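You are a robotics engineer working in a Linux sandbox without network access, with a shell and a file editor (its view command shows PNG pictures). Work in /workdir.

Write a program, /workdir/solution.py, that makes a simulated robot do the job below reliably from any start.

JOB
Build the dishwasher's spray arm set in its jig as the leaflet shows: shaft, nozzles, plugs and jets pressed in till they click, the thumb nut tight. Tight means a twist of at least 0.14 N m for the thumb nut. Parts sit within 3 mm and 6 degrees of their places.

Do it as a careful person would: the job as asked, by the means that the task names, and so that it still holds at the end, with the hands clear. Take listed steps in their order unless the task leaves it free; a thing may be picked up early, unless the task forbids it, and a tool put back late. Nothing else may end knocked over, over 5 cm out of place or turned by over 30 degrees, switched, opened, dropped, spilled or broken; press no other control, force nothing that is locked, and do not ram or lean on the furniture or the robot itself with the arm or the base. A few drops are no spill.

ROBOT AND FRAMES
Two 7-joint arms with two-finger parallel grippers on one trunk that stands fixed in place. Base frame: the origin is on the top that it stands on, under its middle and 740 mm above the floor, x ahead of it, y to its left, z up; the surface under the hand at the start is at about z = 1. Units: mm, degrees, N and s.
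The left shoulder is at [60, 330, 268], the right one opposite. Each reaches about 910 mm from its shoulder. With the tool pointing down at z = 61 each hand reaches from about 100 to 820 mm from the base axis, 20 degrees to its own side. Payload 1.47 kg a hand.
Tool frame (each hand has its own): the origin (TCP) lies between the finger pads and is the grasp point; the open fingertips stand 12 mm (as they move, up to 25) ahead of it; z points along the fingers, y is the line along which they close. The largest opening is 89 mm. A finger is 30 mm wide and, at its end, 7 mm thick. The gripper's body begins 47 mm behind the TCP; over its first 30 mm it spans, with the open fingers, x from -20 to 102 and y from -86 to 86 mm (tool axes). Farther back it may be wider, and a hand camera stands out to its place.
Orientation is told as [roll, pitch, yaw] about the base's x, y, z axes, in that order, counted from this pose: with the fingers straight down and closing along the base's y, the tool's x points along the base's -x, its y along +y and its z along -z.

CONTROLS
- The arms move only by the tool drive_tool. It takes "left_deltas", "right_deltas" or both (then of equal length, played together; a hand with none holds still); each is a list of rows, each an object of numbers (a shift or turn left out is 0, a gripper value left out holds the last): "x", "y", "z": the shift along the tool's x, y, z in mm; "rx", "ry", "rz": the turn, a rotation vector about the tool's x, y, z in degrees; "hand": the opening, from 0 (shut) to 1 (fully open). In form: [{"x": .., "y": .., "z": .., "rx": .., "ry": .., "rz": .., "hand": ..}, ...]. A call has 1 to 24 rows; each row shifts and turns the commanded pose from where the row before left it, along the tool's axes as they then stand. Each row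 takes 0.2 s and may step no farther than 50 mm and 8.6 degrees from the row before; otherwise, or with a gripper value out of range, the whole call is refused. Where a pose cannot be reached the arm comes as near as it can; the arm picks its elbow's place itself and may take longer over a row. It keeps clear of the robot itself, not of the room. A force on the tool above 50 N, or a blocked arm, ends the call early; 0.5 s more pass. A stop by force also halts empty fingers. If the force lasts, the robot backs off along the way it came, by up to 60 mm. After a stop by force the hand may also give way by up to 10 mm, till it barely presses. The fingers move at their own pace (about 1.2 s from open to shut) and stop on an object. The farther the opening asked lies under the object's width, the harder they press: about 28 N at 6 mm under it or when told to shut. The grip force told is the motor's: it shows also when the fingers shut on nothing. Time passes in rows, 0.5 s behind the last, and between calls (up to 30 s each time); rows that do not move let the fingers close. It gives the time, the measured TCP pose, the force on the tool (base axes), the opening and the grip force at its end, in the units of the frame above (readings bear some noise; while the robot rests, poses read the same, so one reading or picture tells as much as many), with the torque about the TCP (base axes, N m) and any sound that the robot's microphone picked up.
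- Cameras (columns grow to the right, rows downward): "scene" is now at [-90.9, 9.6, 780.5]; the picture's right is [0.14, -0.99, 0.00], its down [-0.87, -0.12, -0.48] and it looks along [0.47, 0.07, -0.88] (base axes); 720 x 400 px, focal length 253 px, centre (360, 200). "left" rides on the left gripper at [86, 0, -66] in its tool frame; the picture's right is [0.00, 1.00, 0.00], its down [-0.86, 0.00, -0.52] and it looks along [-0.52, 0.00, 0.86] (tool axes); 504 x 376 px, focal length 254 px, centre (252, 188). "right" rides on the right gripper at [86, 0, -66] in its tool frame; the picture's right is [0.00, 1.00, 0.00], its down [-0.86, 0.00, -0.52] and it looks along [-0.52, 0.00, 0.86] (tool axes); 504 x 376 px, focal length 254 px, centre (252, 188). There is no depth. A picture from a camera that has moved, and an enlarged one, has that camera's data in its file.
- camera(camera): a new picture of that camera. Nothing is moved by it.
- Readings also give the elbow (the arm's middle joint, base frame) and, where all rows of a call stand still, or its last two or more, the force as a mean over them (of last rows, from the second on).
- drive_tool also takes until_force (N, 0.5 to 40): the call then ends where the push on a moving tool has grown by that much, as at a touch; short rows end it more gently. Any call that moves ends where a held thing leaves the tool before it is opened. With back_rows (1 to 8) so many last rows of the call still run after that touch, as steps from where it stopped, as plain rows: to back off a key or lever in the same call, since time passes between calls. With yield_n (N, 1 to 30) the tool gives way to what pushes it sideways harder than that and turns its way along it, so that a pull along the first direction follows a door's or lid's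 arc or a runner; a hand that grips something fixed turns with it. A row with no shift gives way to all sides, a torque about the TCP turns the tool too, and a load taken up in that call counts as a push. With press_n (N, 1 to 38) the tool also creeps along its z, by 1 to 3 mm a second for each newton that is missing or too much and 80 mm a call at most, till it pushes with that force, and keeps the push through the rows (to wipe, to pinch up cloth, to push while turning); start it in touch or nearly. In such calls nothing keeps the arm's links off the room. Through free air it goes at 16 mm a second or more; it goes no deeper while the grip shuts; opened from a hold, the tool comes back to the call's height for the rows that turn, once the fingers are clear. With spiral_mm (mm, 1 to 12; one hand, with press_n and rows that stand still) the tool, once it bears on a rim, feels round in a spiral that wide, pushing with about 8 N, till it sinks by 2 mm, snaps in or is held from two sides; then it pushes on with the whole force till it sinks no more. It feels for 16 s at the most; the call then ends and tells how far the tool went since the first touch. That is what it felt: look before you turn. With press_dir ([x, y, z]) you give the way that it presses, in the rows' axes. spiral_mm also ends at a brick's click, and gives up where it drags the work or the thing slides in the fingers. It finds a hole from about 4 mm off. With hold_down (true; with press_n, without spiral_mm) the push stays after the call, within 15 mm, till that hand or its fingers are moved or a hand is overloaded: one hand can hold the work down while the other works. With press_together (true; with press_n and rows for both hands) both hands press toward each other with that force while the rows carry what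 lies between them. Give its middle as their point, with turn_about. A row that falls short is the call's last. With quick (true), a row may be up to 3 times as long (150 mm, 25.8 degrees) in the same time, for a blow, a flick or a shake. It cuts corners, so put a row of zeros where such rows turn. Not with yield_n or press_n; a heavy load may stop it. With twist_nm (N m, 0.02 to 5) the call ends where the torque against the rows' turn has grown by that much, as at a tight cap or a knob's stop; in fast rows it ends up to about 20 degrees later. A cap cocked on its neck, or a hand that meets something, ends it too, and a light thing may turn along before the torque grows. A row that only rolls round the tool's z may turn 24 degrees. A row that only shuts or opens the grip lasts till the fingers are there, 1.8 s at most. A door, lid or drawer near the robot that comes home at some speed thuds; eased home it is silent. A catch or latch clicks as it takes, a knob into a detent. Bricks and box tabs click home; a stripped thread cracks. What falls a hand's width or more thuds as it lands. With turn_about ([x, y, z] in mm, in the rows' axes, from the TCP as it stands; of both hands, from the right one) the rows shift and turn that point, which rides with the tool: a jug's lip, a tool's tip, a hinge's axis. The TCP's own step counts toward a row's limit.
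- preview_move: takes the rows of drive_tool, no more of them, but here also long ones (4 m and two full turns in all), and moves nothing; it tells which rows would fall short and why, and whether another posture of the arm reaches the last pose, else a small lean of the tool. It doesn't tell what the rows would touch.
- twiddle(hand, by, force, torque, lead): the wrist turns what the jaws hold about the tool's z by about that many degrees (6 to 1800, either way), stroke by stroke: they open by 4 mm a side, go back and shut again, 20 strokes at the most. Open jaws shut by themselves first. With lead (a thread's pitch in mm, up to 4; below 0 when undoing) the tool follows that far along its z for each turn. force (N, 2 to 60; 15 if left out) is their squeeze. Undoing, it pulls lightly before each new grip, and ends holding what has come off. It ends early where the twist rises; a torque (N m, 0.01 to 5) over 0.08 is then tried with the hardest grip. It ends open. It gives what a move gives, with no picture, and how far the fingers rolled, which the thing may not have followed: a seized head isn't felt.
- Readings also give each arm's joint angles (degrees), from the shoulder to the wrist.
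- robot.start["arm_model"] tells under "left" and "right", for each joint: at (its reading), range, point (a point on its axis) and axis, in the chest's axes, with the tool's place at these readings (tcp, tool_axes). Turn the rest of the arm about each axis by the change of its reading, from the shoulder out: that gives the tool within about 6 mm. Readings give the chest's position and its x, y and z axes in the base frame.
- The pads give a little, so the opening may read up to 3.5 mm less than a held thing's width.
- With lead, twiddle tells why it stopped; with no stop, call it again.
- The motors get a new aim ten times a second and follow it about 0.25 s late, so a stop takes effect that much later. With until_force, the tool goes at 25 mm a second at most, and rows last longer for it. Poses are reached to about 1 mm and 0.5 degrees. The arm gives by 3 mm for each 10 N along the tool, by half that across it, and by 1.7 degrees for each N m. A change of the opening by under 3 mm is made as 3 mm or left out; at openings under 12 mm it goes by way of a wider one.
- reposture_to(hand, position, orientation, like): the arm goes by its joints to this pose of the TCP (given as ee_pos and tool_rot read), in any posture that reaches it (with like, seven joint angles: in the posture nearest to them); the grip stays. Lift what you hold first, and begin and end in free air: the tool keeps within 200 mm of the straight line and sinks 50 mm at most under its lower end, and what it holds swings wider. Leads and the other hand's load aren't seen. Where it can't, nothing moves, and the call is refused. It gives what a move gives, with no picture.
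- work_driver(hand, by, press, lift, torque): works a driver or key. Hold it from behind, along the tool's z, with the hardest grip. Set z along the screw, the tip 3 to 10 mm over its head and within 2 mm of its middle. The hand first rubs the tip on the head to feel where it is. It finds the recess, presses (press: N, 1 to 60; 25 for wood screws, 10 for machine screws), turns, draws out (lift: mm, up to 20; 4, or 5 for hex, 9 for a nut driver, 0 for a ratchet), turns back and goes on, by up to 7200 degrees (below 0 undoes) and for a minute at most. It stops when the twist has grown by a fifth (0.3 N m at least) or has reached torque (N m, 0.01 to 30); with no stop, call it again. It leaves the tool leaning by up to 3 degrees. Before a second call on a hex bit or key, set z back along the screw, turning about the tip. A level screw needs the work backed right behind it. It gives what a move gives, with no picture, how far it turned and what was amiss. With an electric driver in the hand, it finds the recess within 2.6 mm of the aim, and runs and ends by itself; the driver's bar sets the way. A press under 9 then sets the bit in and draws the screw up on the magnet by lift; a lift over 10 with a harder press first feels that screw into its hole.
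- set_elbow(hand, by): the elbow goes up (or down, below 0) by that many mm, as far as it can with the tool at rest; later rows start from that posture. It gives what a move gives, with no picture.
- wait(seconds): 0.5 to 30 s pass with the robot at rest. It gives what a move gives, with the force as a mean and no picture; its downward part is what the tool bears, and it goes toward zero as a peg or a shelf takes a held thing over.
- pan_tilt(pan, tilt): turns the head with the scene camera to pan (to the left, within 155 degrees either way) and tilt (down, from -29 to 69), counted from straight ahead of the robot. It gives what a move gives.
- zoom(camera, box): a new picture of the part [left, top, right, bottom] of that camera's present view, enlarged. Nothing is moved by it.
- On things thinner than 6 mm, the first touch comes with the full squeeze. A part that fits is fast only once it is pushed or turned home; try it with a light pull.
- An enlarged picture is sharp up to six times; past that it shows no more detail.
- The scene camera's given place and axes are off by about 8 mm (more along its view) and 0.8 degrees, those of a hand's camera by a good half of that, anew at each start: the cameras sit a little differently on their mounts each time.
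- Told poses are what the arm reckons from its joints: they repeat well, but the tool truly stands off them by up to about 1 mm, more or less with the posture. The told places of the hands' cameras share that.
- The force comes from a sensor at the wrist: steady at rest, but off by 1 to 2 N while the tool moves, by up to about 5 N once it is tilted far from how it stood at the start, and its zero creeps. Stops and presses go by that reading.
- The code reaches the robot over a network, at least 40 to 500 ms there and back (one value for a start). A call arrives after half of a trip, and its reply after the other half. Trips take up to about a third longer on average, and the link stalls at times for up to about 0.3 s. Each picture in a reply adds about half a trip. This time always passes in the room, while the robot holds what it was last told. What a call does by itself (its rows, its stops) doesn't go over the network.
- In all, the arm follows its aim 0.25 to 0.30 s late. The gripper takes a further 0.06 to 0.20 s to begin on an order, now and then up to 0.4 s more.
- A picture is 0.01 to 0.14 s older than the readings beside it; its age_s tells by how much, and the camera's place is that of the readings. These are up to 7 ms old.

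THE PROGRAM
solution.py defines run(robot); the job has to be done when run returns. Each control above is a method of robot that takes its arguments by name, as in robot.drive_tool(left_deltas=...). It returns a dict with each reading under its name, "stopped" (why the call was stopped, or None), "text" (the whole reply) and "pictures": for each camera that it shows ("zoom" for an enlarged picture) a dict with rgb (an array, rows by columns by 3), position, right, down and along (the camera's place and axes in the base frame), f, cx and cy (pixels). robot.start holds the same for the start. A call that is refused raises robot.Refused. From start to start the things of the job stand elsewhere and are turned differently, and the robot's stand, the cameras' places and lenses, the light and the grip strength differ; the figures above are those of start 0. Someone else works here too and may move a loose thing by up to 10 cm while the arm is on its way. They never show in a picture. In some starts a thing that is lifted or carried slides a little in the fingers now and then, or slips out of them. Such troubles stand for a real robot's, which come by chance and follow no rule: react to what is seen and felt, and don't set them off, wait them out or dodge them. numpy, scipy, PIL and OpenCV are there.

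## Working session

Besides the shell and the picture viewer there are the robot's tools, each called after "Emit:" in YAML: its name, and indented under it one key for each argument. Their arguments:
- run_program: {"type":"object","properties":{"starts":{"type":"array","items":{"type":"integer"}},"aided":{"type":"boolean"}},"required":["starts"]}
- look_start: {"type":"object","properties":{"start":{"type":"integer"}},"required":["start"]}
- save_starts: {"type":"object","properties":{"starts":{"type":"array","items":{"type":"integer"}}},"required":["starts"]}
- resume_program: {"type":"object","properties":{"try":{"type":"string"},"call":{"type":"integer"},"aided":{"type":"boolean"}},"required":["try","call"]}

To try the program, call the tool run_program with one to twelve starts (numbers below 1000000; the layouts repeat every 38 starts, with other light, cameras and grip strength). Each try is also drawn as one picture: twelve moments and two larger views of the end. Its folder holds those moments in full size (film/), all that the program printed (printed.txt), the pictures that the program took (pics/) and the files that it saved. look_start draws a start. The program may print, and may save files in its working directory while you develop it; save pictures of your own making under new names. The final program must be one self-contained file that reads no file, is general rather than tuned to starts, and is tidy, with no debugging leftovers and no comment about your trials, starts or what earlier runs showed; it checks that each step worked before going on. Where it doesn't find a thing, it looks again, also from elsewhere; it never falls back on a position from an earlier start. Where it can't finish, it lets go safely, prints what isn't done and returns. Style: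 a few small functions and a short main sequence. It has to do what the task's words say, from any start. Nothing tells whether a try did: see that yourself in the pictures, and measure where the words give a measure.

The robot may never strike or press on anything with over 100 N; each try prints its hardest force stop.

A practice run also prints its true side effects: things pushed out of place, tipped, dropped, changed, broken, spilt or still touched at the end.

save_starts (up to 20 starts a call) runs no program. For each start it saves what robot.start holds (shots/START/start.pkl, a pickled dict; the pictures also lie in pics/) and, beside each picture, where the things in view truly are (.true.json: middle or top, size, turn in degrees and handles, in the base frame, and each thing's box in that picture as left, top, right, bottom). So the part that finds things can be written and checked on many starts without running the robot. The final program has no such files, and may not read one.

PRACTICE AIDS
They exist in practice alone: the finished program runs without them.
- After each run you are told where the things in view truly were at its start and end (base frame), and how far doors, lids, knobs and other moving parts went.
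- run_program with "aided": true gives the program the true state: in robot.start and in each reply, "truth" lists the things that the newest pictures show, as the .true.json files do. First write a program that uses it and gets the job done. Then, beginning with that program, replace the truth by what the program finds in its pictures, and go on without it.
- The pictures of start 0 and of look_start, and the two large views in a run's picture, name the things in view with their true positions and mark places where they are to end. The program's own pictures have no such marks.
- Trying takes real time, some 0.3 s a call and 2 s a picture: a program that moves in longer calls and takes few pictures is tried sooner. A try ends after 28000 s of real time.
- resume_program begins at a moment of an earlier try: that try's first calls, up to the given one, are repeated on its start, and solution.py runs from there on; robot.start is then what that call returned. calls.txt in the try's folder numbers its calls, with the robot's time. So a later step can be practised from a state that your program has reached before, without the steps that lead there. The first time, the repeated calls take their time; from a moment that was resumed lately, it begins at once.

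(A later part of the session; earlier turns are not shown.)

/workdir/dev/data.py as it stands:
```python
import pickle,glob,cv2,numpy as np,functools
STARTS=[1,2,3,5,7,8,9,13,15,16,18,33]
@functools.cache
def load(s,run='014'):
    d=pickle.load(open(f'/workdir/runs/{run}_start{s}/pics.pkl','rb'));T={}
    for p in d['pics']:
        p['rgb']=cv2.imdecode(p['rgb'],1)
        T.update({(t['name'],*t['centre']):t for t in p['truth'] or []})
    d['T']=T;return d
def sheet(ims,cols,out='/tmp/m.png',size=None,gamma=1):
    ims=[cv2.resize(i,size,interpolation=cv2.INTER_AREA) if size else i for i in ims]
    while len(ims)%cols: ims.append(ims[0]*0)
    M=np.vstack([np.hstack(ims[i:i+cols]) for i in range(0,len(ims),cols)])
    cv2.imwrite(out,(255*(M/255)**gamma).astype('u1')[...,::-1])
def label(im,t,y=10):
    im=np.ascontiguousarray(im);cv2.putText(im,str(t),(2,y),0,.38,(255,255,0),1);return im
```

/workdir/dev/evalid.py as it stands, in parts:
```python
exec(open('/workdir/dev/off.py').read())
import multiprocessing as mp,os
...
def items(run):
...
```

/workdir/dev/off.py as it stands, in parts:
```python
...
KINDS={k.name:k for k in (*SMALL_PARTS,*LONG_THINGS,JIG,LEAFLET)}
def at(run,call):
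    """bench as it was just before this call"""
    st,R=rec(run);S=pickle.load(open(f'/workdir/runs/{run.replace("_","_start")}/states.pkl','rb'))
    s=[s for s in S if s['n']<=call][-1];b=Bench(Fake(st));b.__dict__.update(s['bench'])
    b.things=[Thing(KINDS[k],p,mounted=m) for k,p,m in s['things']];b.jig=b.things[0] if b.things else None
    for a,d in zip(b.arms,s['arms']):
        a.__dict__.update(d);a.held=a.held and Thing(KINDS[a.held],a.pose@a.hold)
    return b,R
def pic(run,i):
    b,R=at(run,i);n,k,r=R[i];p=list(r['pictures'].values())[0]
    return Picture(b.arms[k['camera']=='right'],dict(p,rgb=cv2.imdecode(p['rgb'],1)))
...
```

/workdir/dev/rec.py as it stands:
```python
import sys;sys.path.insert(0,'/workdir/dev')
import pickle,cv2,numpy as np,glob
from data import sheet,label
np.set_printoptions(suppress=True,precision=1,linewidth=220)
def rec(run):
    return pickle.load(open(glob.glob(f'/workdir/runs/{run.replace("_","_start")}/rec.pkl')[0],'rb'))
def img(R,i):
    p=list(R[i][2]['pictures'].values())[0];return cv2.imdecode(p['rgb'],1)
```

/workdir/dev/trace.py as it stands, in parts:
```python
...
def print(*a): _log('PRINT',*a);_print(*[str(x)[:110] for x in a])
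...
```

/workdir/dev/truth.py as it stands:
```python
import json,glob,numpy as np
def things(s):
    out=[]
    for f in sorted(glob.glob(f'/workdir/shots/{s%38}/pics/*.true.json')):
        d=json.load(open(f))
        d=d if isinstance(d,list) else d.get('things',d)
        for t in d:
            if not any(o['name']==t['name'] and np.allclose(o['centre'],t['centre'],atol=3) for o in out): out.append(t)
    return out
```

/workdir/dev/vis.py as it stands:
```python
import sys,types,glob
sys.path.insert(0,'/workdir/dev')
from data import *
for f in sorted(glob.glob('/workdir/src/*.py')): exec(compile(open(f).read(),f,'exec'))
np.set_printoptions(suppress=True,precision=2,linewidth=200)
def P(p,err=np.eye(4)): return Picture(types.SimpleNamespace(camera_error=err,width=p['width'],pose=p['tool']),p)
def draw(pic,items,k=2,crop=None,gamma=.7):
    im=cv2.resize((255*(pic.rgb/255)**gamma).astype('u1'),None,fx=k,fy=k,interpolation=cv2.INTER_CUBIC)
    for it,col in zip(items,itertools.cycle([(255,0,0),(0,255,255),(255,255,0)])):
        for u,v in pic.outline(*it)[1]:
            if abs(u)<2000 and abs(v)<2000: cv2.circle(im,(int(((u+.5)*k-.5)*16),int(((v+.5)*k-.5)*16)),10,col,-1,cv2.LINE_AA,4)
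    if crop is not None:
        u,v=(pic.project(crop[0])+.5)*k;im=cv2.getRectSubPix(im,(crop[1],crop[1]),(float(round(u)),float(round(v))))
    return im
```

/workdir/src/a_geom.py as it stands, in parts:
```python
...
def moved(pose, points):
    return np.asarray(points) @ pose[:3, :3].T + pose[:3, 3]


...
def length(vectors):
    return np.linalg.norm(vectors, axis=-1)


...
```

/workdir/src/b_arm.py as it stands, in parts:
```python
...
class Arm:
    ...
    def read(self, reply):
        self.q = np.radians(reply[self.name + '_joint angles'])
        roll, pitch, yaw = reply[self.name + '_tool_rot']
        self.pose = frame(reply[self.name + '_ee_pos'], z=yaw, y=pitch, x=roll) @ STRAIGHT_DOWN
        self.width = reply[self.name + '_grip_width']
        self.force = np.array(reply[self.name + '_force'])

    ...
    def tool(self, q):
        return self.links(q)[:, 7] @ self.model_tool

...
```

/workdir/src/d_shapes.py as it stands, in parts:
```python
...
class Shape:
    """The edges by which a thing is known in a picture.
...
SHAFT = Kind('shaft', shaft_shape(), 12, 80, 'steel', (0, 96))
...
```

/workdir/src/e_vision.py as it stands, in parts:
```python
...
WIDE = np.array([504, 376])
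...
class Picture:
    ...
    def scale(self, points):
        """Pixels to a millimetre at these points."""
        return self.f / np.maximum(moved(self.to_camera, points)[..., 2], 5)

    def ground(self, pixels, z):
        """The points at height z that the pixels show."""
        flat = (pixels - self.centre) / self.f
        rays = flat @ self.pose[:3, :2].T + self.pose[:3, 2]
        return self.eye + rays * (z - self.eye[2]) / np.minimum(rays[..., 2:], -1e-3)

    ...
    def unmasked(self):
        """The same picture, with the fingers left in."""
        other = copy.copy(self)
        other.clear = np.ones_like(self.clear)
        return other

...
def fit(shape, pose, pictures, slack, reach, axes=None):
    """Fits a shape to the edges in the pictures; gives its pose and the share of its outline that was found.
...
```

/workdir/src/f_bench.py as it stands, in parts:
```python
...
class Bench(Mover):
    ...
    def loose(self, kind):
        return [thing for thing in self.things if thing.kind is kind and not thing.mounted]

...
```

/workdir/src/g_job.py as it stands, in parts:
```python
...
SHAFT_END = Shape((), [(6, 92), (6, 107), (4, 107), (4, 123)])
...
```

Emit:
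run_program:
  starts: [0,1,13,15,18]
  aided: true

```text
start 0: the program ran to its end; ended at 1505 s after 636 calls; force stops 0; side effects: none; picture: runs/023_start0/film.png
truly, at the start (base frame, mm): seal ring middle [529.0, -311.0, 6.0], turned 58.0 degrees; bearing bush middle [518.0, 10.0, 7.0], turned 95.0 degrees; bearing bush middle [251.0, -132.0, 7.0], turned 85.0 degrees; spacer sleeve middle [159.0, -113.0, 12.0], turned -77.0 degrees; wash arm middle [274.0, 103.0, 12.0], turned -88.0 degrees; rinse arm middle [461.0, 132.0, 10.0], turned -94.0 degrees; arm shaft middle [494.0, -186.0, 64.0], turned 48.0 degrees; flush plug middle [498.0, 498.0, 13.0], turned -82.0 degrees; flush plug middle [541.0, 553.0, 13.0], turned 170.0 degrees; wash nozzle middle [303.0, 355.0, 13.0], turned -81.0 degrees; wash nozzle middle [518.0, 351.0, 13.0], turned 98.0 degrees; wash nozzle middle [305.0, 521.0, 13.0], turned -53.0 degrees; wash nozzle middle [603.0, 411.0, 11.0], turned 142.0 degrees; rinse jet middle [440.0, -124.0, 13.0], turned 57.0 degrees; rinse jet middle [399.0, -172.0, 13.0], turned -16.0 degrees; rinse jet middle [548.0, -122.0, 11.0], turned 82.0 degrees
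truly, at the end (base frame, mm): bearing bush middle [370.0, 130.0, 117.0], turned 114.0 degrees; spacer sleeve middle [369.0, 130.0, 84.0], turned 1.0 degrees; wash arm middle [370.0, 129.0, 62.0], turned -90.0 degrees; rinse arm middle [370.0, 129.0, 104.0], turned -90.0 degrees; arm shaft middle [370.0, 130.0, 76.0], turned 1.0 degrees; wash nozzle middle [369.0, 85.0, 76.0], turned -37.0 degrees; wash nozzle middle [370.0, 44.0, 75.0], turned 34.0 degrees; wash nozzle middle [370.0, 174.0, 75.0], turned -105.0 degrees; wash nozzle middle [370.0, 214.0, 75.0], turned -174.0 degrees; rinse jet middle [370.0, 204.0, 115.0], turned 29.0 degrees; rinse jet middle [370.0, 294.0, 115.0], turned 135.0 degrees; rinse jet middle [370.0, 54.0, 115.0], turned 90.0 degrees; thumb nut middle [370.0, 130.0, 132.0], turned -128.0 degrees
Trying again: the plug slipped out of the fingers
Trying again: the plug did not click in
Trying again: the jet slipped out of the fingers
real 2351 cpu 202 calls 636

start 1: the program ran to its end; ended at 1246 s after 626 calls; force stops 0; side effects: none; picture: runs/023_start1/film.png
truly, at the start (base frame, mm): seal ring middle [412.0, -45.0, 6.0], turned -88.0 degrees; bearing bush middle [593.0, -80.0, 5.0], turned 72.0 degrees; bearing bush middle [494.0, -72.0, 7.0], turned -78.0 degrees; spacer sleeve middle [556.0, -227.0, 12.0], turned -26.0 degrees; wash arm middle [215.0, 260.0, 12.0], turned -71.0 degrees; rinse arm middle [455.0, 209.0, 10.0], turned -92.0 degrees; arm shaft middle [106.0, -102.0, 62.0], turned 121.0 degrees; flush plug middle [511.0, 486.0, 13.0], turned 68.0 degrees; flush plug middle [542.0, 591.0, 13.0], turned -157.0 degrees; wash nozzle middle [425.0, 476.0, 13.0], turned -172.0 degrees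; wash nozzle middle [441.0, 676.0, 11.0], turned 137.0 degrees; wash nozzle middle [503.0, 427.0, 13.0], turned -2.0 degrees; rinse jet middle [494.0, -200.0, 11.0], turned 77.0 degrees; rinse jet middle [315.0, -94.0, 13.0], turned -39.0 degrees; rinse jet middle [579.0, -166.0, 11.0], turned -23.0 degrees; rinse jet middle [226.0, -55.0, 13.0], turned 68.0 degrees
truly, at the end (base frame, mm): bearing bush middle [370.0, 230.0, 117.0], turned 15.0 degrees; spacer sleeve middle [369.0, 230.0, 84.0], turned -71.0 degrees; wash arm middle [370.0, 230.0, 62.0], turned -90.0 degrees; rinse arm middle [370.0, 230.0, 104.0], turned -90.0 degrees; arm shaft middle [370.0, 230.0, 76.0], turned -180.0 degrees; flush plug middle [369.0, 63.0, 75.0], turned 37.0 degrees; flush plug middle [370.0, 397.0, 75.0], turned -143.0 degrees; wash nozzle middle [370.0, 315.0, 75.0], turned -32.0 degrees; wash nozzle middle [369.0, 185.0, 75.0], turned 174.0 degrees; wash nozzle middle [370.0, 275.0, 75.0], turned -29.0 degrees; wash nozzle middle [369.0, 145.0, 75.0], turned 149.0 degrees; rinse jet middle [370.0, 305.0, 115.0], turned 137.0 degrees; rinse jet middle [370.0, 65.0, 115.0], turned -10.0 degrees; rinse jet middle [371.0, 395.0, 115.0], turned 112.0 degrees; rinse jet middle [370.0, 155.0, 115.0], turned 68.0 degrees; thumb nut middle [370.0, 230.0, 132.0], turned -133.0 degrees
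real 1989 cpu 187 calls 626

start 13: the program ran to its end; ended at 1007 s after 528 calls; force stops 0; side effects: none; picture: runs/023_start13/film.png
truly, at the start (base frame, mm): seal ring middle [120.0, -187.0, 4.0], turned 14.0 degrees; bearing bush middle [416.0, -406.0, 7.0], turned 74.0 degrees; bearing bush middle [275.0, -284.0, 7.0], turned -77.0 degrees; spacer sleeve middle [108.0, -70.0, 12.0], turned 80.0 degrees; wash arm middle [227.0, 50.0, 12.0], turned -88.0 degrees; rinse arm middle [401.0, -4.0, 10.0], turned -88.0 degrees; arm shaft middle [229.0, -231.0, 64.0], turned 178.0 degrees; flush plug middle [201.0, 281.0, 13.0], turned -145.0 degrees; flush plug middle [562.0, 343.0, 11.0], turned -83.0 degrees; wash nozzle middle [474.0, 470.0, 11.0], turned -145.0 degrees; wash nozzle middle [511.0, 345.0, 8.0], turned 89.0 degrees; wash nozzle middle [480.0, 292.0, 13.0], turned 126.0 degrees; wash nozzle middle [442.0, 275.0, 13.0], turned 20.0 degrees; wash nozzle middle [560.0, 427.0, 11.0], turned 135.0 degrees; wash nozzle middle [148.0, 333.0, 11.0], turned -144.0 degrees; rinse jet middle [340.0, -255.0, 13.0], turned -126.0 degrees
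truly, at the end (base frame, mm): bearing bush middle [416.0, -406.0, 7.0], turned 74.0 degrees; spacer sleeve middle [319.0, 31.0, 84.0], turned 143.0 degrees; wash arm middle [320.0, 29.0, 62.0], turned -90.0 degrees; rinse arm middle [401.0, -4.0, 10.0], turned -88.0 degrees; arm shaft middle [320.0, 30.0, 76.0], turned -90.0 degrees; flush plug middle [320.0, -138.0, 75.0], turned 170.0 degrees; flush plug middle [319.0, 196.0, 75.0], turned -141.0 degrees; wash nozzle middle [320.0, -56.0, 75.0], turned 93.0 degrees; wash nozzle middle [320.0, -96.0, 75.0], turned -135.0 degrees; wash nozzle middle [319.0, 74.0, 75.0], turned 65.0 degrees; wash nozzle middle [320.0, -16.0, 75.0], turned -54.0 degrees; wash nozzle middle [319.0, 114.0, 75.0], turned 105.0 degrees; wash nozzle middle [319.0, 154.0, 75.0], turned -85.0 degrees; rinse jet middle [340.0, -255.0, 13.0], turned -126.0 degrees; rinse jet middle [374.0, -403.0, 7.0], turned -124.0 degrees; thumb nut middle [209.0, -293.0, 11.0], turned -86.0 degrees
Trying again: the fingers missed the nozzle
Trying again: the fingers missed the nozzle
Trying again: the fingers missed the nozzle
Trying again: the fingers missed the nozzle
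Trying again: the fingers missed the nozzle
Trying again: the fingers missed the nozzle
Trying again: the fingers missed the nozzle
Trying again: the fingers missed the nozzle
Trying again: the rinse arm is not where it was seen, or out of reach
Trying again: the rinse arm is not where it was seen, or out of reach
Trying again: the rinse arm is not where it was seen, or out of reach
Trying again: the rinse arm is not where it was seen, or out of reach
Trying again: the rinse arm is not where it was seen, or out of reach
Trying again: the rinse arm is not where it was seen, or out of reach
Trying again: the rinse arm is not where it was seen, or out of reach
Trying again: the rinse arm is not where it was seen, or out of reach
Trying again: the rinse arm is not where it was seen, or out of reach
Not done: the rinse arm could not be mounted
real 1526 cpu 263 calls 528

start 15: the program ran to its end; ended at 452 s after 198 calls; force stops 0; side effects: arm plug is still touched; picture: runs/023_start15/film.png
truly, at the start (base frame, mm): seal ring middle [525.0, -183.0, 6.0], turned -170.0 degrees; bearing bush middle [267.0, -162.0, 7.0], turned 77.0 degrees; spacer sleeve middle [236.0, -85.0, 14.0], turned -167.0 degrees; wash arm middle [221.0, 141.0, 12.0], turned 71.0 degrees; rinse arm middle [466.0, 39.0, 10.0], turned -91.0 degrees; arm shaft middle [473.0, -244.0, 64.0], turned -25.0 degrees; flush plug middle [344.0, 334.0, 13.0], turned 177.0 degrees; flush plug middle [533.0, 526.0, 11.0], turned 85.0 degrees; wash nozzle middle [514.0, 250.0, 13.0], turned 5.0 degrees; wash nozzle middle [529.0, 436.0, 13.0], turned -83.0 degrees; wash nozzle middle [525.0, 284.0, 13.0], turned -13.0 degrees; wash nozzle middle [400.0, 491.0, 10.0],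 turned 180.0 degrees; wash nozzle middle [457.0, 337.0, 13.0], turned -33.0 degrees; rinse jet middle [422.0, -233.0, 13.0], turned -140.0 degrees; rinse jet middle [585.0, -185.0, 11.0], turned 13.0 degrees; rinse jet middle [591.0, -226.0, 11.0], turned -167.0 degrees
truly, at the end (base frame, mm): bearing bush middle [106.0, -261.0, 5.0], turned 100.0 degrees; spacer sleeve middle [236.0, -85.0, 14.0], turned -167.0 degrees; wash arm middle [369.0, 80.0, 62.0], turned 90.0 degrees; rinse arm middle [466.0, 39.0, 10.0], turned -91.0 degrees; arm shaft middle [370.0, 80.0, 76.0], turned -1.0 degrees; flush plug middle [202.0, 330.0, 437.0], turned -92.0 degrees; flush plug middle [369.0, -87.0, 75.0], turned 11.0 degrees; wash nozzle middle [193.0, 436.0, 11.0], turned -100.0 degrees; wash nozzle middle [514.0, 250.0, 13.0], turned 5.0 degrees; wash nozzle middle [529.0, 436.0, 13.0], turned -83.0 degrees; wash nozzle middle [525.0, 284.0, 13.0], turned -13.0 degrees; wash nozzle middle [400.0, 491.0, 10.0], turned 180.0 degrees; wash nozzle middle [457.0, 337.0, 13.0], turned -33.0 degrees; thumb nut middle [369.0, -186.0, 11.0], turned 110.0 degrees
Trying again: no arm reaches there
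Trying again: no arm reaches there
Trying again: no arm reaches there
Trying again: no arm reaches there
Trying again: no arm reaches there
Trying again: no arm reaches there
Trying again: no arm reaches there
Trying again: no arm reaches there
Not done: the plug could not be mounted
real 687 cpu 166 calls 198

start 18: the program ran to its end; ended at 1312 s after 597 calls; force stops 1, the hardest at 50 N; side effects: none; picture: runs/023_start18/film.png
truly, at the start (base frame, mm): seal ring middle [635.0, -173.0, 4.0], turned -78.0 degrees; bearing bush middle [148.0, -236.0, 5.0], turned 130.0 degrees; bearing bush middle [443.0, -127.0, 7.0], turned -89.0 degrees; spacer sleeve middle [238.0, -163.0, 14.0], turned 136.0 degrees; wash arm middle [266.0, 160.0, 12.0], turned 95.0 degrees; rinse arm middle [468.0, 214.0, 10.0], turned 90.0 degrees; arm shaft middle [591.0, -91.0, 62.0], turned 29.0 degrees; flush plug middle [172.0, 393.0, 11.0], turned 125.0 degrees; wash nozzle middle [613.0, 431.0, 11.0], turned -165.0 degrees; wash nozzle middle [515.0, 610.0, 11.0], turned -177.0 degrees; wash nozzle middle [518.0, 533.0, 13.0], turned 145.0 degrees; wash nozzle middle [337.0, 601.0, 13.0], turned -142.0 degrees; wash nozzle middle [399.0, 593.0, 13.0], turned 146.0 degrees; rinse jet middle [446.0, -64.0, 13.0], turned 178.0 degrees; rinse jet middle [324.0, -103.0, 13.0], turned -35.0 degrees; thumb nut middle [527.0, -87.0, 11.0], turned -72.0 degrees
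truly, at the end (base frame, mm): bearing bush middle [370.0, 180.0, 117.0], turned 114.0 degrees; wash arm middle [370.0, 180.0, 62.0], turned 90.0 degrees; rinse arm middle [370.0, 179.0, 104.0], turned 90.0 degrees; arm shaft middle [370.0, 180.0, 76.0], turned 90.0 degrees; wash nozzle middle [370.0, 95.0, 75.0], turned 105.0 degrees; wash nozzle middle [370.0, 305.0, 75.0], turned 151.0 degrees; wash nozzle middle [370.0, 135.0, 75.0], turned 55.0 degrees; wash nozzle middle [370.0, 55.0, 75.0], turned 129.0 degrees; wash nozzle middle [370.0, 265.0, 75.0], turned 111.0 degrees; thumb nut middle [466.0, 114.0, 11.0], turned -109.0 degrees
Trying again: the nozzle did not click in
real 1879 cpu 177 calls 597
```

```bash
cd /workdir; for s in 0 1 18; do awk '/MOUNT thumb/{f=1} f' runs/023_start$s/log.txt | tail -n +5 | cut -c1-330; done; python3 - <<'E'
exec(open('dev/rec.py').read())
st,R=rec('023_1')
for n,k,r in R:
    if n=='twiddle': print({a:b for a,b in r.items() if not a.startswith(('left','right','chest','head','truth','text'))});print(r['text'][-700:])
E
```

```text
 623 1326.7       drive l  [117.5  -5.2  31.2] [ -0.1   0.2 165.2] F [0.4 0.4 0.9] w 29.7 28 
 627 1332.7   hold 0.57 [0.6 0.4 1.9] r[ 0.   0.9 -0. ] at [ 0.5  0.1 33.1]
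 627 1332.7   locate 0.38 [-0.3  1.1  0. ] r[0. 0. 0.] at [369.5 130.8 121.9]
 629 1336.9   home [369.5 130.9 155. ] now [369.4 130.6 172.8]
 630 1340.2       drive l {'yield_n': 1, 'until_force': 5} [369.9 130.4 164.6] [   0.2   -1.1 -179.9] F [0.4 0.1 0.2] w 28.8 28 
 631 1408.5       twidd l {'by': 1800, 'force': 15, 'torque': 0.22, 'lead': 1.25} [369.8 130.5 160.7] [ -0.6   0.7 -50.3] F [-0.9  0.3  0.6] w 44.5 0 fingers rolled: 1130.0 | strokes: 7
 632 1473.8       twidd l {'by': 1800, 'force': 15, 'torque': 0.22, 'lead': 1.25} [369.8 130.2 157.2] [ -0.3   0.4 -50.7] F [-0.1  0.2  0.6] w 44.5 0 fingers rolled: 900.0 | strokes: 6
 633 1499.2       twidd l {'by': 1800, 'force': 15, 'torque': 0.22, 'lead': 1.25} [370.3 130.2 156.3] [ 0.7  0.7 35.2] F [-0.3  0.   0.4] w 44.5 0 fingers rolled: 133.0 | strokes: 3 | stopped: the twist at the wrist rose to the torque asked for
 634 1500.4       drive l  [370.3 130.2 156.3] [ 0.7  0.7 35.2] F [-0.3 -0.2  0.3] w 37.5 0 
 612 1060.4       drive l  [282.1  28.7  33.1] [-0.1  1.6 30.1] F [-1.3  0.2  0.2] w 29.9 28 
 617 1066.7   hold 0.56 [-0.8  0.8  0.6] r[-0.  -0.6 -0. ] at [-1.7  0.  31.7]
 617 1066.7   locate 0.34 [ 0.2 -1.1 -0. ] r[0. 0. 0.] at [370.2 229.1 121.9]
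 619 1069.8   home [370.2 227.9 153.6] now [369.5 227.5 171.8]
 620 1072.5       drive l {'yield_n': 1, 'until_force': 5} [370.2 227.9 166.9] [ 0.2  0.9 89.7] F [-1.   0.9  0.2] w 29.9 28 stopped in row 11 (left hand): FORCE
 621 1137.5       twidd l {'by': 1800, 'force': 15, 'torque': 0.22, 'lead': 1.25} [369.9 229.9 164.2] [  0.1   0.1 -41.1] F [-0.7  0.4 -0.1] w 45.2 0 fingers rolled: 1030.0 | strokes: 7
 622 1202.2       twidd l {'by': 1800, 'force': 15, 'torque': 0.22, 'lead': 1.25} [369.6 229.9 161.6] [  0.1   0.1 -41.5] F [-0.5 -0.1 -0.1] w 44.9 0 fingers rolled: 900.0 | strokes: 6
 623 1239.9       twidd l {'by': 1800, 'force': 15, 'torque': 0.22, 'lead': 1.25} [370.  229.3 160.7] [ 0.6  0.1 22.6] F [-0.1  0.1 -0.2] w 44.9 0 fingers rolled: 311.0 | strokes: 4 | stopped: the twist at the wrist rose to the torque asked for
 624 1241.2       drive l  [370.  229.3 160.7] [ 0.6  0.1 22.6] F [-0.1  0.1 -0.1] w 38.1 0 
 583 1266.2   refresh left True thumb nut[527 -88  10]t1 [-0.2  0.3  0. ]
 584 1268.0       drive l  [525.9 -86.9  79.3] [-0.2  0.8 90. ] F [-0.8  0.3  0.3] w 44.2 0 stops so far: 1, the hardest at 50 N
 585 1271.0       drive l {'until_force': 8} [527.4 -88.1  32.2] [-0.3  0.8 90.5] F [-0.7  0.8  0.5] w 44.2 0 stops so far: 1, the hardest at 50 N
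 586 1272.7       drive l  [527.4 -88.2  32.6] [-0.3  0.8 90.5] F [-0.8  0.1  1. ] w 29.1 23 stops so far: 1, the hardest at 50 N
 587 1274.6       drive l  [527.1 -85.5  93.2] [ 0.1  1.1 90.1] F [-0.8  1.  -0.1] w 29.1 24 stops so far: 1, the hardest at 50 N
 588 1277.1       repos l  [370.8 178.5 202.5] [-0.1 -0.1 89.4] F [-0.9  0.7  0.2] w 29.1 23 stops so far: 1, the hardest at 50 N
 589 1278.5       wait r  [ 212.3 -329.8  460.1] [  -0.2  -29.8 -180. ] F [-0.7 -0.4 -0.3] w 22.1 0 stops so far: 1, the hardest at 50 N
 590 1278.5   hold 0.61 [-0.7 -0.8  0.6] r[-0.  -0.7 -0. ] at [-1.6  0.1 31.1]
 590 1278.5   locate 0.35 [-0.3 -1.  -0. ] r[ 0.  0. -0.] at [369.7 178.2 121.9]
 591 1280.5       drive l  [369.5 177.1 177.9] [-0.2  0.8 89.8] F [-0.8  0.6  0. ] w 29.1 23 stops so far: 1, the hardest at 50 N
 592 1282.0       drive l  [369.8 176.8 172. ] [-0.2  0.8 89.8] F [-0.4  0.6 -0.1] w 29.1 23 stops so far: 1, the hardest at 50 N
 592 1282.0   home [369.8 177.  153. ] now [369.8 176.8 172. ]
 593 1285.1       drive l {'yield_n': 1, 'until_force': 5} [370.3 176.8 166.5] [-0.1  0.4 89.3] F [-0.9  1.1  1.3] w 29.1 23 stops so far: 1, the hardest at 50 N | stopped in row 11 (left hand): FORCE
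 594 1306.5       twidd l {'by': 1800, 'force': 15, 'torque': 0.22, 'lead': 1.25} [369.1 177.2 163.9] [  0.1   0.6 129.1] F [-1.2  0.8  0.2] w 0.0 15 stops so far: 1, the hardest at 50 N | fingers rolled: 140.0 | strokes: 2 | stopped: the grip shut on nothing
 595 1308.2       drive l  [369.1 177.1 163.9] [  0.1   0.6 129.1] F [-1.4  0.9  0.4] w 38.1 0 stops so far: 1, the hardest at 50 N
 596 1309.7       drive l  [368.4 178.  224. ] [  0.1   0.6 129.1] F [-1.   0.8  0.2] w 38.1 0 stops so far: 1, the hardest at 50 N
 597 1312.2       repos l  [212.8 329.7 460. ] [  -0.2  -29.7 -180. ] F [-1.5  0.8  0.1] w 38.1 0 stops so far: 1, the hardest at 50 N
{'stopped': None, 'time_s': 1137.5, 'fingers rolled': 1030.0, 'strokes': 7, 'pictures': {}}
 force: [-0.68, 0.3, -0.15]
left_wrist_torque: [-0.05, -0.14, -0.01]
left_grip_width: 45.2
left_grip_force: 0.1
left_joint angles: [73.2, -38.3, -52.0, 149.1, -33.9, 61.6, -175.3]
left_elbow: [53.8, 491.3, 518.1]
right_ee_pos: [212.4, -329.6, 459.7]
right_tool_rot: [0.0, -30.0, 180.0]
right_force: [0.4, -0.8, 0.2]
right_mean force: [0.44, -0.76, 0.28]
right_wrist_torque: [0.09, 0.01, -0.15]
right_grip_width: 29.9
right_grip_force: 0.0
right_joint angles: [0.3, -30.0, -0.1, 105.0, 0.0, 135.0, 0.2]
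right_elbow: [-41.1, -331.0, 548.1]
chest position: [-0.0, -0.2, 268.0]
chest axes: [[1.0, 0.0, 0.0], [0.0, 1.0, 0.0], [0.0, 0.0, 1.0]]
head pan, tilt: [23.3, 62.1]
fingers rolled: 1030.0
strokes: 7
{'stopped': None, 'time_s': 1202.2, 'fingers rolled': 900.0, 'strokes': 6, 'pictures': {}}
mean force: [-0.53, 0.1, -0.14]
left_wrist_torque: [0.02, -0.12, 0.0]
left_grip_width: 44.9
left_grip_force: 0.2
left_joint angles: [74.1, -38.6, -53.0, 149.2, -34.6, 61.5, -175.1]
left_elbow: [56.9, 492.8, 517.1]
right_ee_pos: [212.4, -329.7, 459.7]
right_tool_rot: [0.0, -30.0, 180.0]
right_force: [0.5, -0.7, 0.4]
right_mean force: [0.53, -0.73, 0.38]
right_wrist_torque: [0.08, 0.01, -0.14]
right_grip_width: 29.9
right_grip_force: 0.1
right_joint angles: [0.3, -30.0, -0.2, 105.0, 0.0, 135.0, 0.2]
right_elbow: [-41.1, -331.0, 548.1]
chest position: [-0.0, -0.2, 268.0]
chest axes: [[1.0, 0.0, 0.0], [0.0, 1.0, 0.0], [0.0, 0.0, 1.0]]
head pan, tilt: [23.3, 62.1]
fingers rolled: 900.0
strokes: 6
{'stopped': 'the twist at the wrist rose to the torque asked for', 'time_s': 1239.9, 'fingers rolled': 311.0, 'strokes': 4, 'pictures': {}}
05, 0.01]
left_grip_width: 44.9
left_grip_force: 0.1
left_joint angles: [57.9, -28.9, -38.5, 150.1, -21.7, 55.8, -121.6]
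left_elbow: [31.1, 437.0, 544.3]
right_ee_pos: [212.4, -329.7, 459.7]
right_tool_rot: [0.0, -30.0, 180.0]
right_force: [0.5, -0.7, 0.4]
right_mean force: [0.54, -0.64, 0.4]
right_wrist_torque: [0.09, 0.01, -0.14]
right_grip_width: 29.9
right_grip_force: 0.1
right_joint angles: [0.3, -30.0, -0.1, 105.0, 0.0, 135.0, 0.2]
right_elbow: [-41.1, -331.0, 548.1]
chest position: [-0.0, -0.2, 268.0]
chest axes: [[1.0, 0.0, 0.0], [0.0, 1.0, 0.0], [0.0, 0.0, 1.0]]
head pan, tilt: [23.3, 62.1]
fingers rolled: 311.0
strokes: 4
stopped: the twist at the wrist rose to the torque asked for
```

View /workdir/runs/023_start1/film.png

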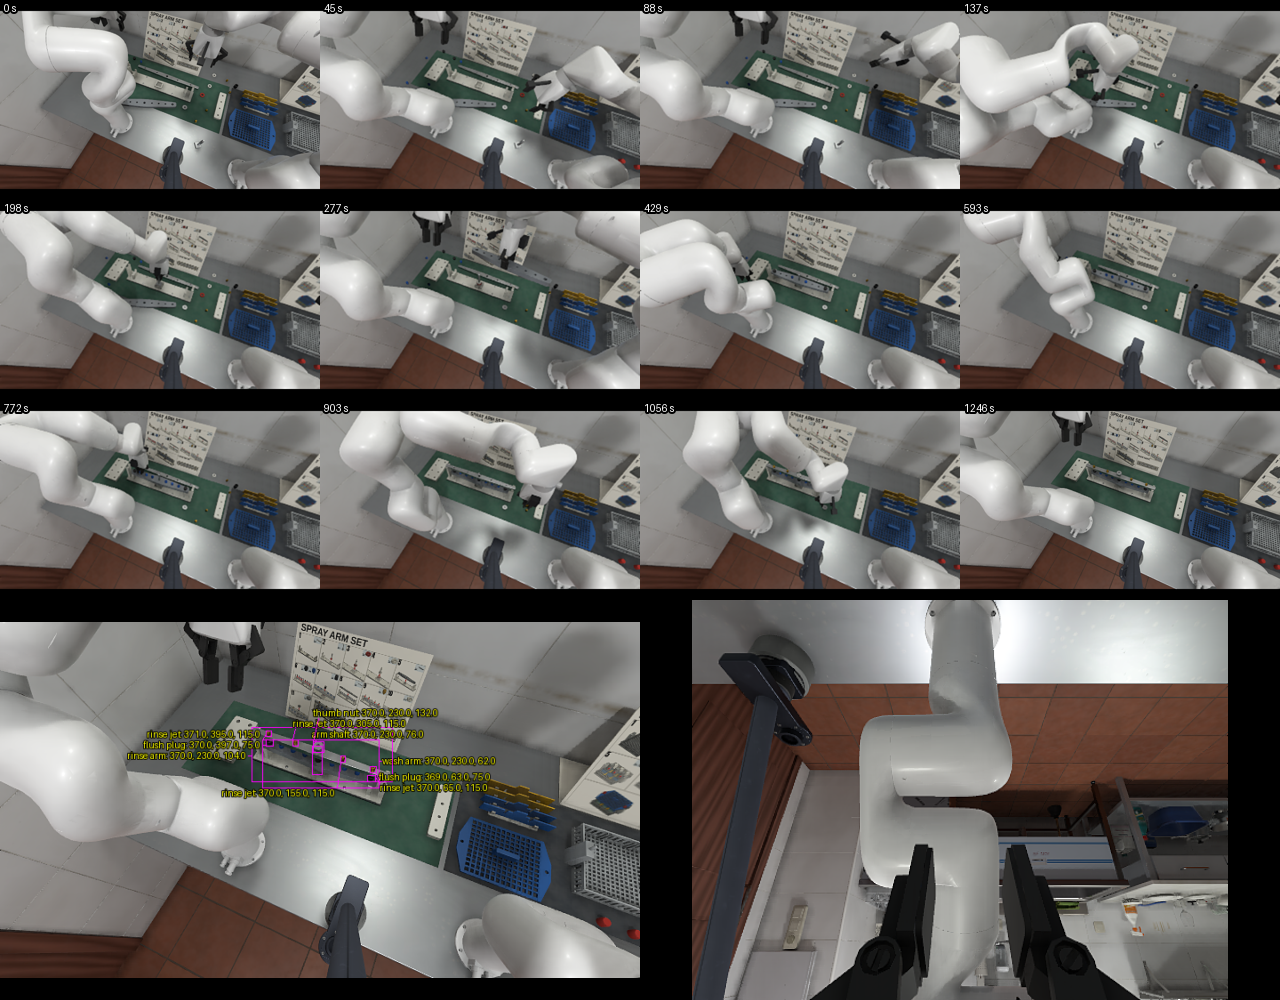

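```bash
cd /workdir && cat > /tmp/a.py <<'E'
exec(open('/workdir/dev/off.py').read())
import re
from truth import things
print([t for t in things(9) if 'nut' in t['name']])
ims=[]
for run in ('023_0','023_1','023_18'):
    L=open(f'runs/{run.replace("_","_start")}/log.txt').read().split('\n');cur=None;got={}
    for l in L:
        if 'MOUNT' in l: cur=l.split('MOUNT ')[1]
        if ' locate ' in l and cur.startswith(('thumb','bush (0, 0, 98','seal')): got[cur]=int(l.split()[0])
    for cur,n in got.items():
        b,R=at(run,n);P_=pic(run,n-1);a=[a for a in b.arms if a.held][0];sh=[t for t in b.things if t.kind is SHAFT and t.mounted][0]
        im=draw(P_,[(a.held.kind.shape,P_.tool@a.hold),(SHAFT_END,sh.pose)],1.5,gamma=.8);ims.append(label(im[:,228:528],f'{run} {n}'))
sheet(ims,5)
E
python3 /tmp/a.py
```

```text
[]
```

View /tmp/m.png

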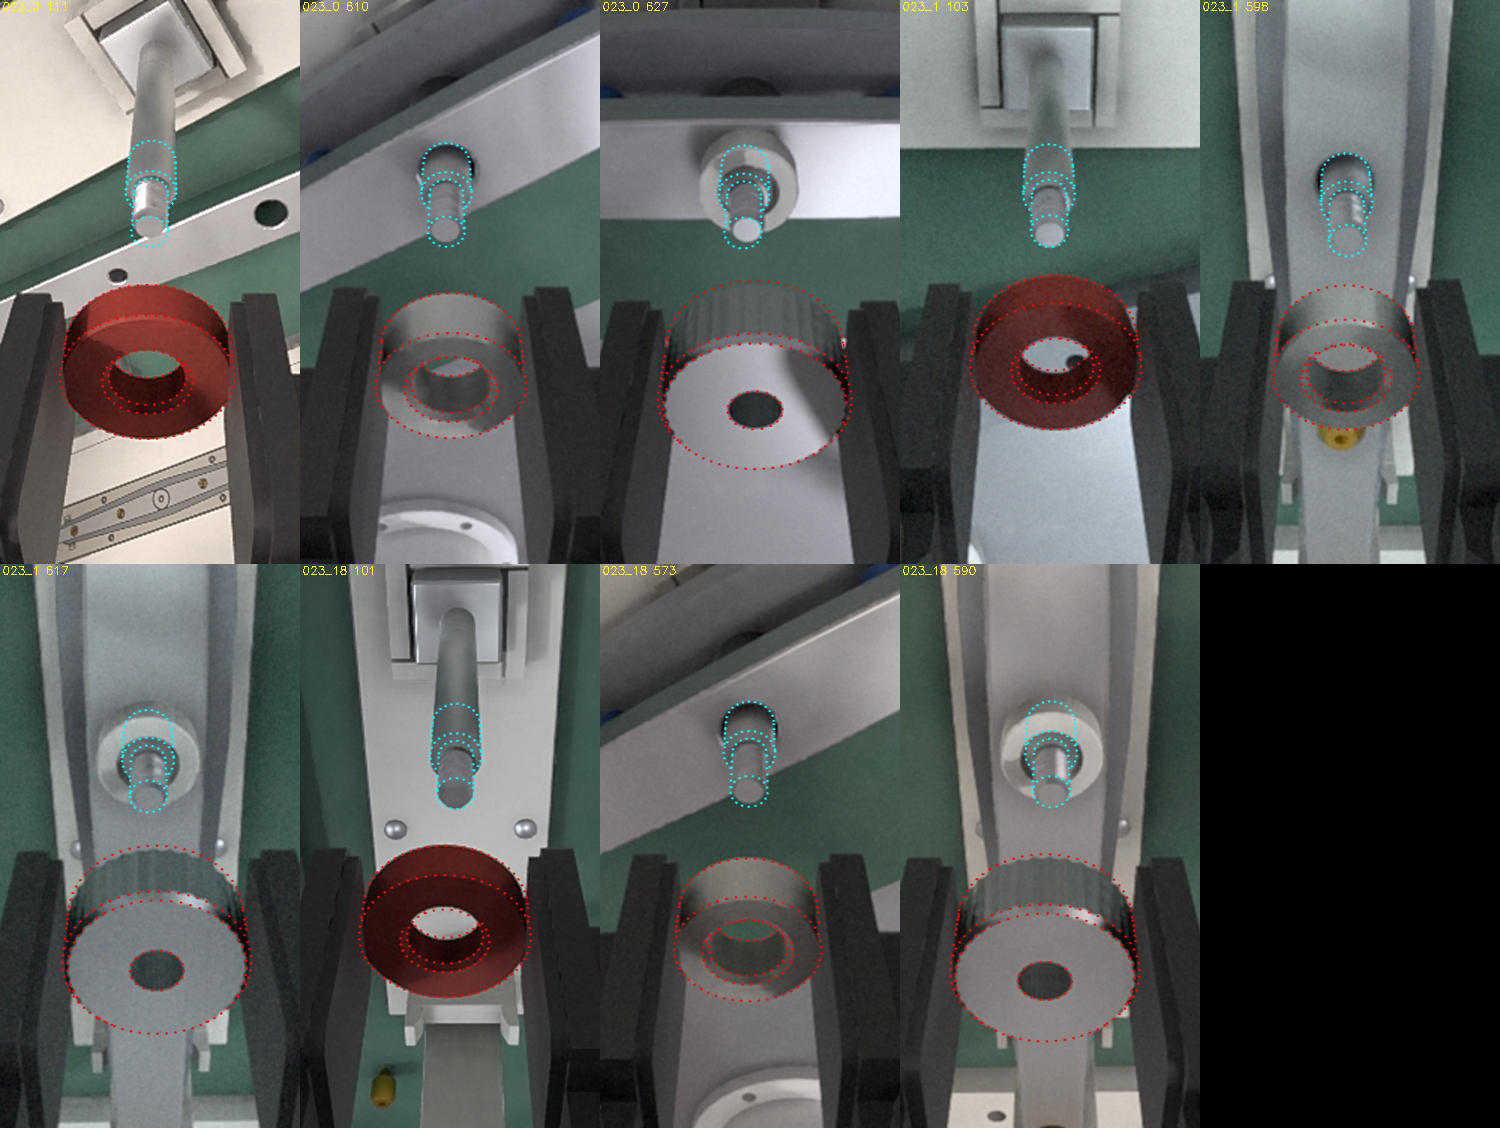

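```bash
cd /workdir && cat > /tmp/a.py <<'E'
exec(open('/workdir/dev/off.py').read())
import collections
S=collections.defaultdict(set)
for run in ('023_0','023_1','023_18','023_13'):
    for n,k,r in rec(run)[1]:
        for t in (r.get('truth') or []) if isinstance(r,dict) else []:
            if t.get('tilt')==0 and t['name'] in('thumb nut','arm shaft','bearing bush','rinse jet','seal ring','spacer sleeve','rinse arm','wash arm'): S[t['name']].add((tuple(t['size']),tuple(t['foot_top_z'])))
for k,v in S.items(): print(k,{a for a,b in v},sorted(tuple(map(int,b)) for a,b in v if b[0]<130))
E
python3 /tmp/a.py; grep -l "thumb nut" runs/023_start1/film/*.json | tail -2; ls runs/023_start1/film | tail -8
```

```text
seal ring {(29.0, 28.0, 8.0)} [(0, 8), (2, 10), (34, 42), (61, 69)]
bearing bush {(24.0, 23.0, 10.0)} [(0, 10), (2, 12), (2, 13), (7, 18), (42, 52), (61, 72), (62, 72), (63, 73), (66, 76), (112, 122), (113, 123), (118, 128)]
spacer sleeve {(22.0, 21.0, 24.0)} [(0, 24), (2, 26), (58, 82), (60, 84), (61, 85), (63, 87), (72, 96), (72, 97), (117, 141)]
wash arm {(380.0, 50.0, 20.0)} [(2, 22), (52, 72), (60, 81), (61, 83), (62, 82), (63, 84), (64, 85), (116, 138), (117, 138)]
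rinse arm {(440.0, 29.0, 16.0)} [(2, 18), (7, 25), (52, 69), (56, 73), (61, 80), (62, 78), (96, 112), (96, 113), (96, 114), (96, 115), (118, 134), (118, 135)]
arm shaft {(30.0, 30.0, 123.0)} [(0, 123), (2, 125), (14, 137), (15, 139), (29, 152), (36, 159), (36, 160), (59, 182), (60, 184), (61, 184), (61, 185), (63, 186), (63, 187)]
rinse jet {(14.0, 14.0, 21.0)} [(0, 21), (2, 23), (60, 81), (61, 82), (63, 84), (104, 125), (105, 126)]
thumb nut {(30.0, 30.0, 17.0)} [(0, 17), (2, 19), (59, 77), (123, 140), (125, 142), (128, 145)]
04_198s.png
05_277s.png
06_429s.png
07_593s.png
08_772s.png
09_903s.png
10_1056s.png
11_1246s.pnggrep: runs/023_start1/film/*.json: No such file or directory
```

```bash
cd /workdir && cat > /tmp/a.py <<'E'
exec(open('/workdir/dev/off.py').read())
def opt(name,mk,p,D,slack,show):
    def ev(p): sh=mk(p);return np.mean([fit(sh,T,[P_],slack,1.5)[1] for P_,T in D])
    p=np.array(p,float);best=b0=ev(p)
    for st in (.8,.4,.4,.2,.1):
        for j in range(len(p)):
            for sg in (1,-1):
                while True:
                    q=p.copy();q[j]+=sg*st;v=ev(q)
                    if v<=best+.001:break
                    p,best=q,v
    print(name,len(D),p.round(2).tolist(),round(b0,3),round(best,3));sh=mk(p)
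    for P_,T in D[::max(1,len(D)//show)][:show]:
        T,s=fit(sh,T,[P_],slack,1.5);m=moved(T,sh.middle);k=5/P_.scale(m)
        ims.extend([label(draw(P_,[],k,(m,190),.7),f"{s:.2f}"),draw(P_,[(sh,T)],k,(m,190),.7)])
import collections
D=collections.defaultdict(list);ims=[]
for run in ('023_0','023_1','023_18','023_13','023_15'):
    for l in open(f'runs/{run.replace("_","_start")}/log.txt').read().split('\n'):
        if 'MOUNT' in l: cur=l.split('MOUNT ')[1].split(' (')[0]
        if ' locate ' in l and cur in('thumb nut','bush','seal ring','sleeve','wash arm','rinse arm'):
            n=int(l.split()[0]);b,R=at(run,n);P_=pic(run,n-1);a=[a for a in b.arms if a.held][0];sh=[t for t in b.things if t.kind is SHAFT and t.mounted][0]
            D[cur].append((P_.unmasked(),P_.tool@a.hold))
            if cur!='thumb nut': D['end'].append((P_,sh.pose))
        if ' refresh ' in l and 'True' in l and cur in('thumb nut','bush','seal ring','sleeve'):
            n=int(l.split()[0]);b,R=at(run,n);P_=pic(run,n-1);c=P_.ground(WIDE/2,10)
            t=min(b.loose(KINDS[cur]),key=lambda t:length(t.middle-c),default=None)
            if t: D[cur].append((P_,t.pose))
sl=(3,3,.3,.3,.3,0)
opt('end',lambda p:Shape((),[(p[0],92),(p[0],p[1]),(p[2],p[3]),(p[4],p[3]),(p[4],p[5]),(p[6],123)]),[6,106,5,107,3.9,122,3],D['end'],sl,4)
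opt('nut',lambda p:Shape((),[(10.5,0),(10.5,p[0]),(p[1],p[0]),(p[1],p[2]),(p[3],17.2)],[(p[4],0),(p[4],17.2)]),[4,14.9,16,14,4.2],D['thumb nut'],sl,4)
for n,h,r in (('bush',10,12),('seal ring',8,14.3),('sleeve',24,11)):
    opt(n,lambda p:Shape((),[(p[0],p[1]),(p[0],h-p[1])],[(p[2],p[3]),(p[2],h-p[3]),(p[4],h)]),[r,.4,6.4,1,7.4],D[n],sl,2)
sheet(ims,8)
E
time python3 /tmp/a.py
```

```text
end 25 [6.0, 105.0, 6.0, 107.4, 4.0, 120.8, 3.0] 0.454 0.489
nut 6 [5.1, 14.7, 15.8, 13.8, 4.2] 0.618 0.685
bush 17 [11.9, 0.4, 6.4, 1.0, 7.3] 0.752 0.762
seal ring 10 [14.3, 0.4, 6.4, 1.2, 7.3] 0.773 0.784
sleeve 9 [10.6, 0.1, 6.4, 1.0, 7.4] 0.775 0.823
real	0m28.515s
user	0m28.320s
sys	0m0.396s
```

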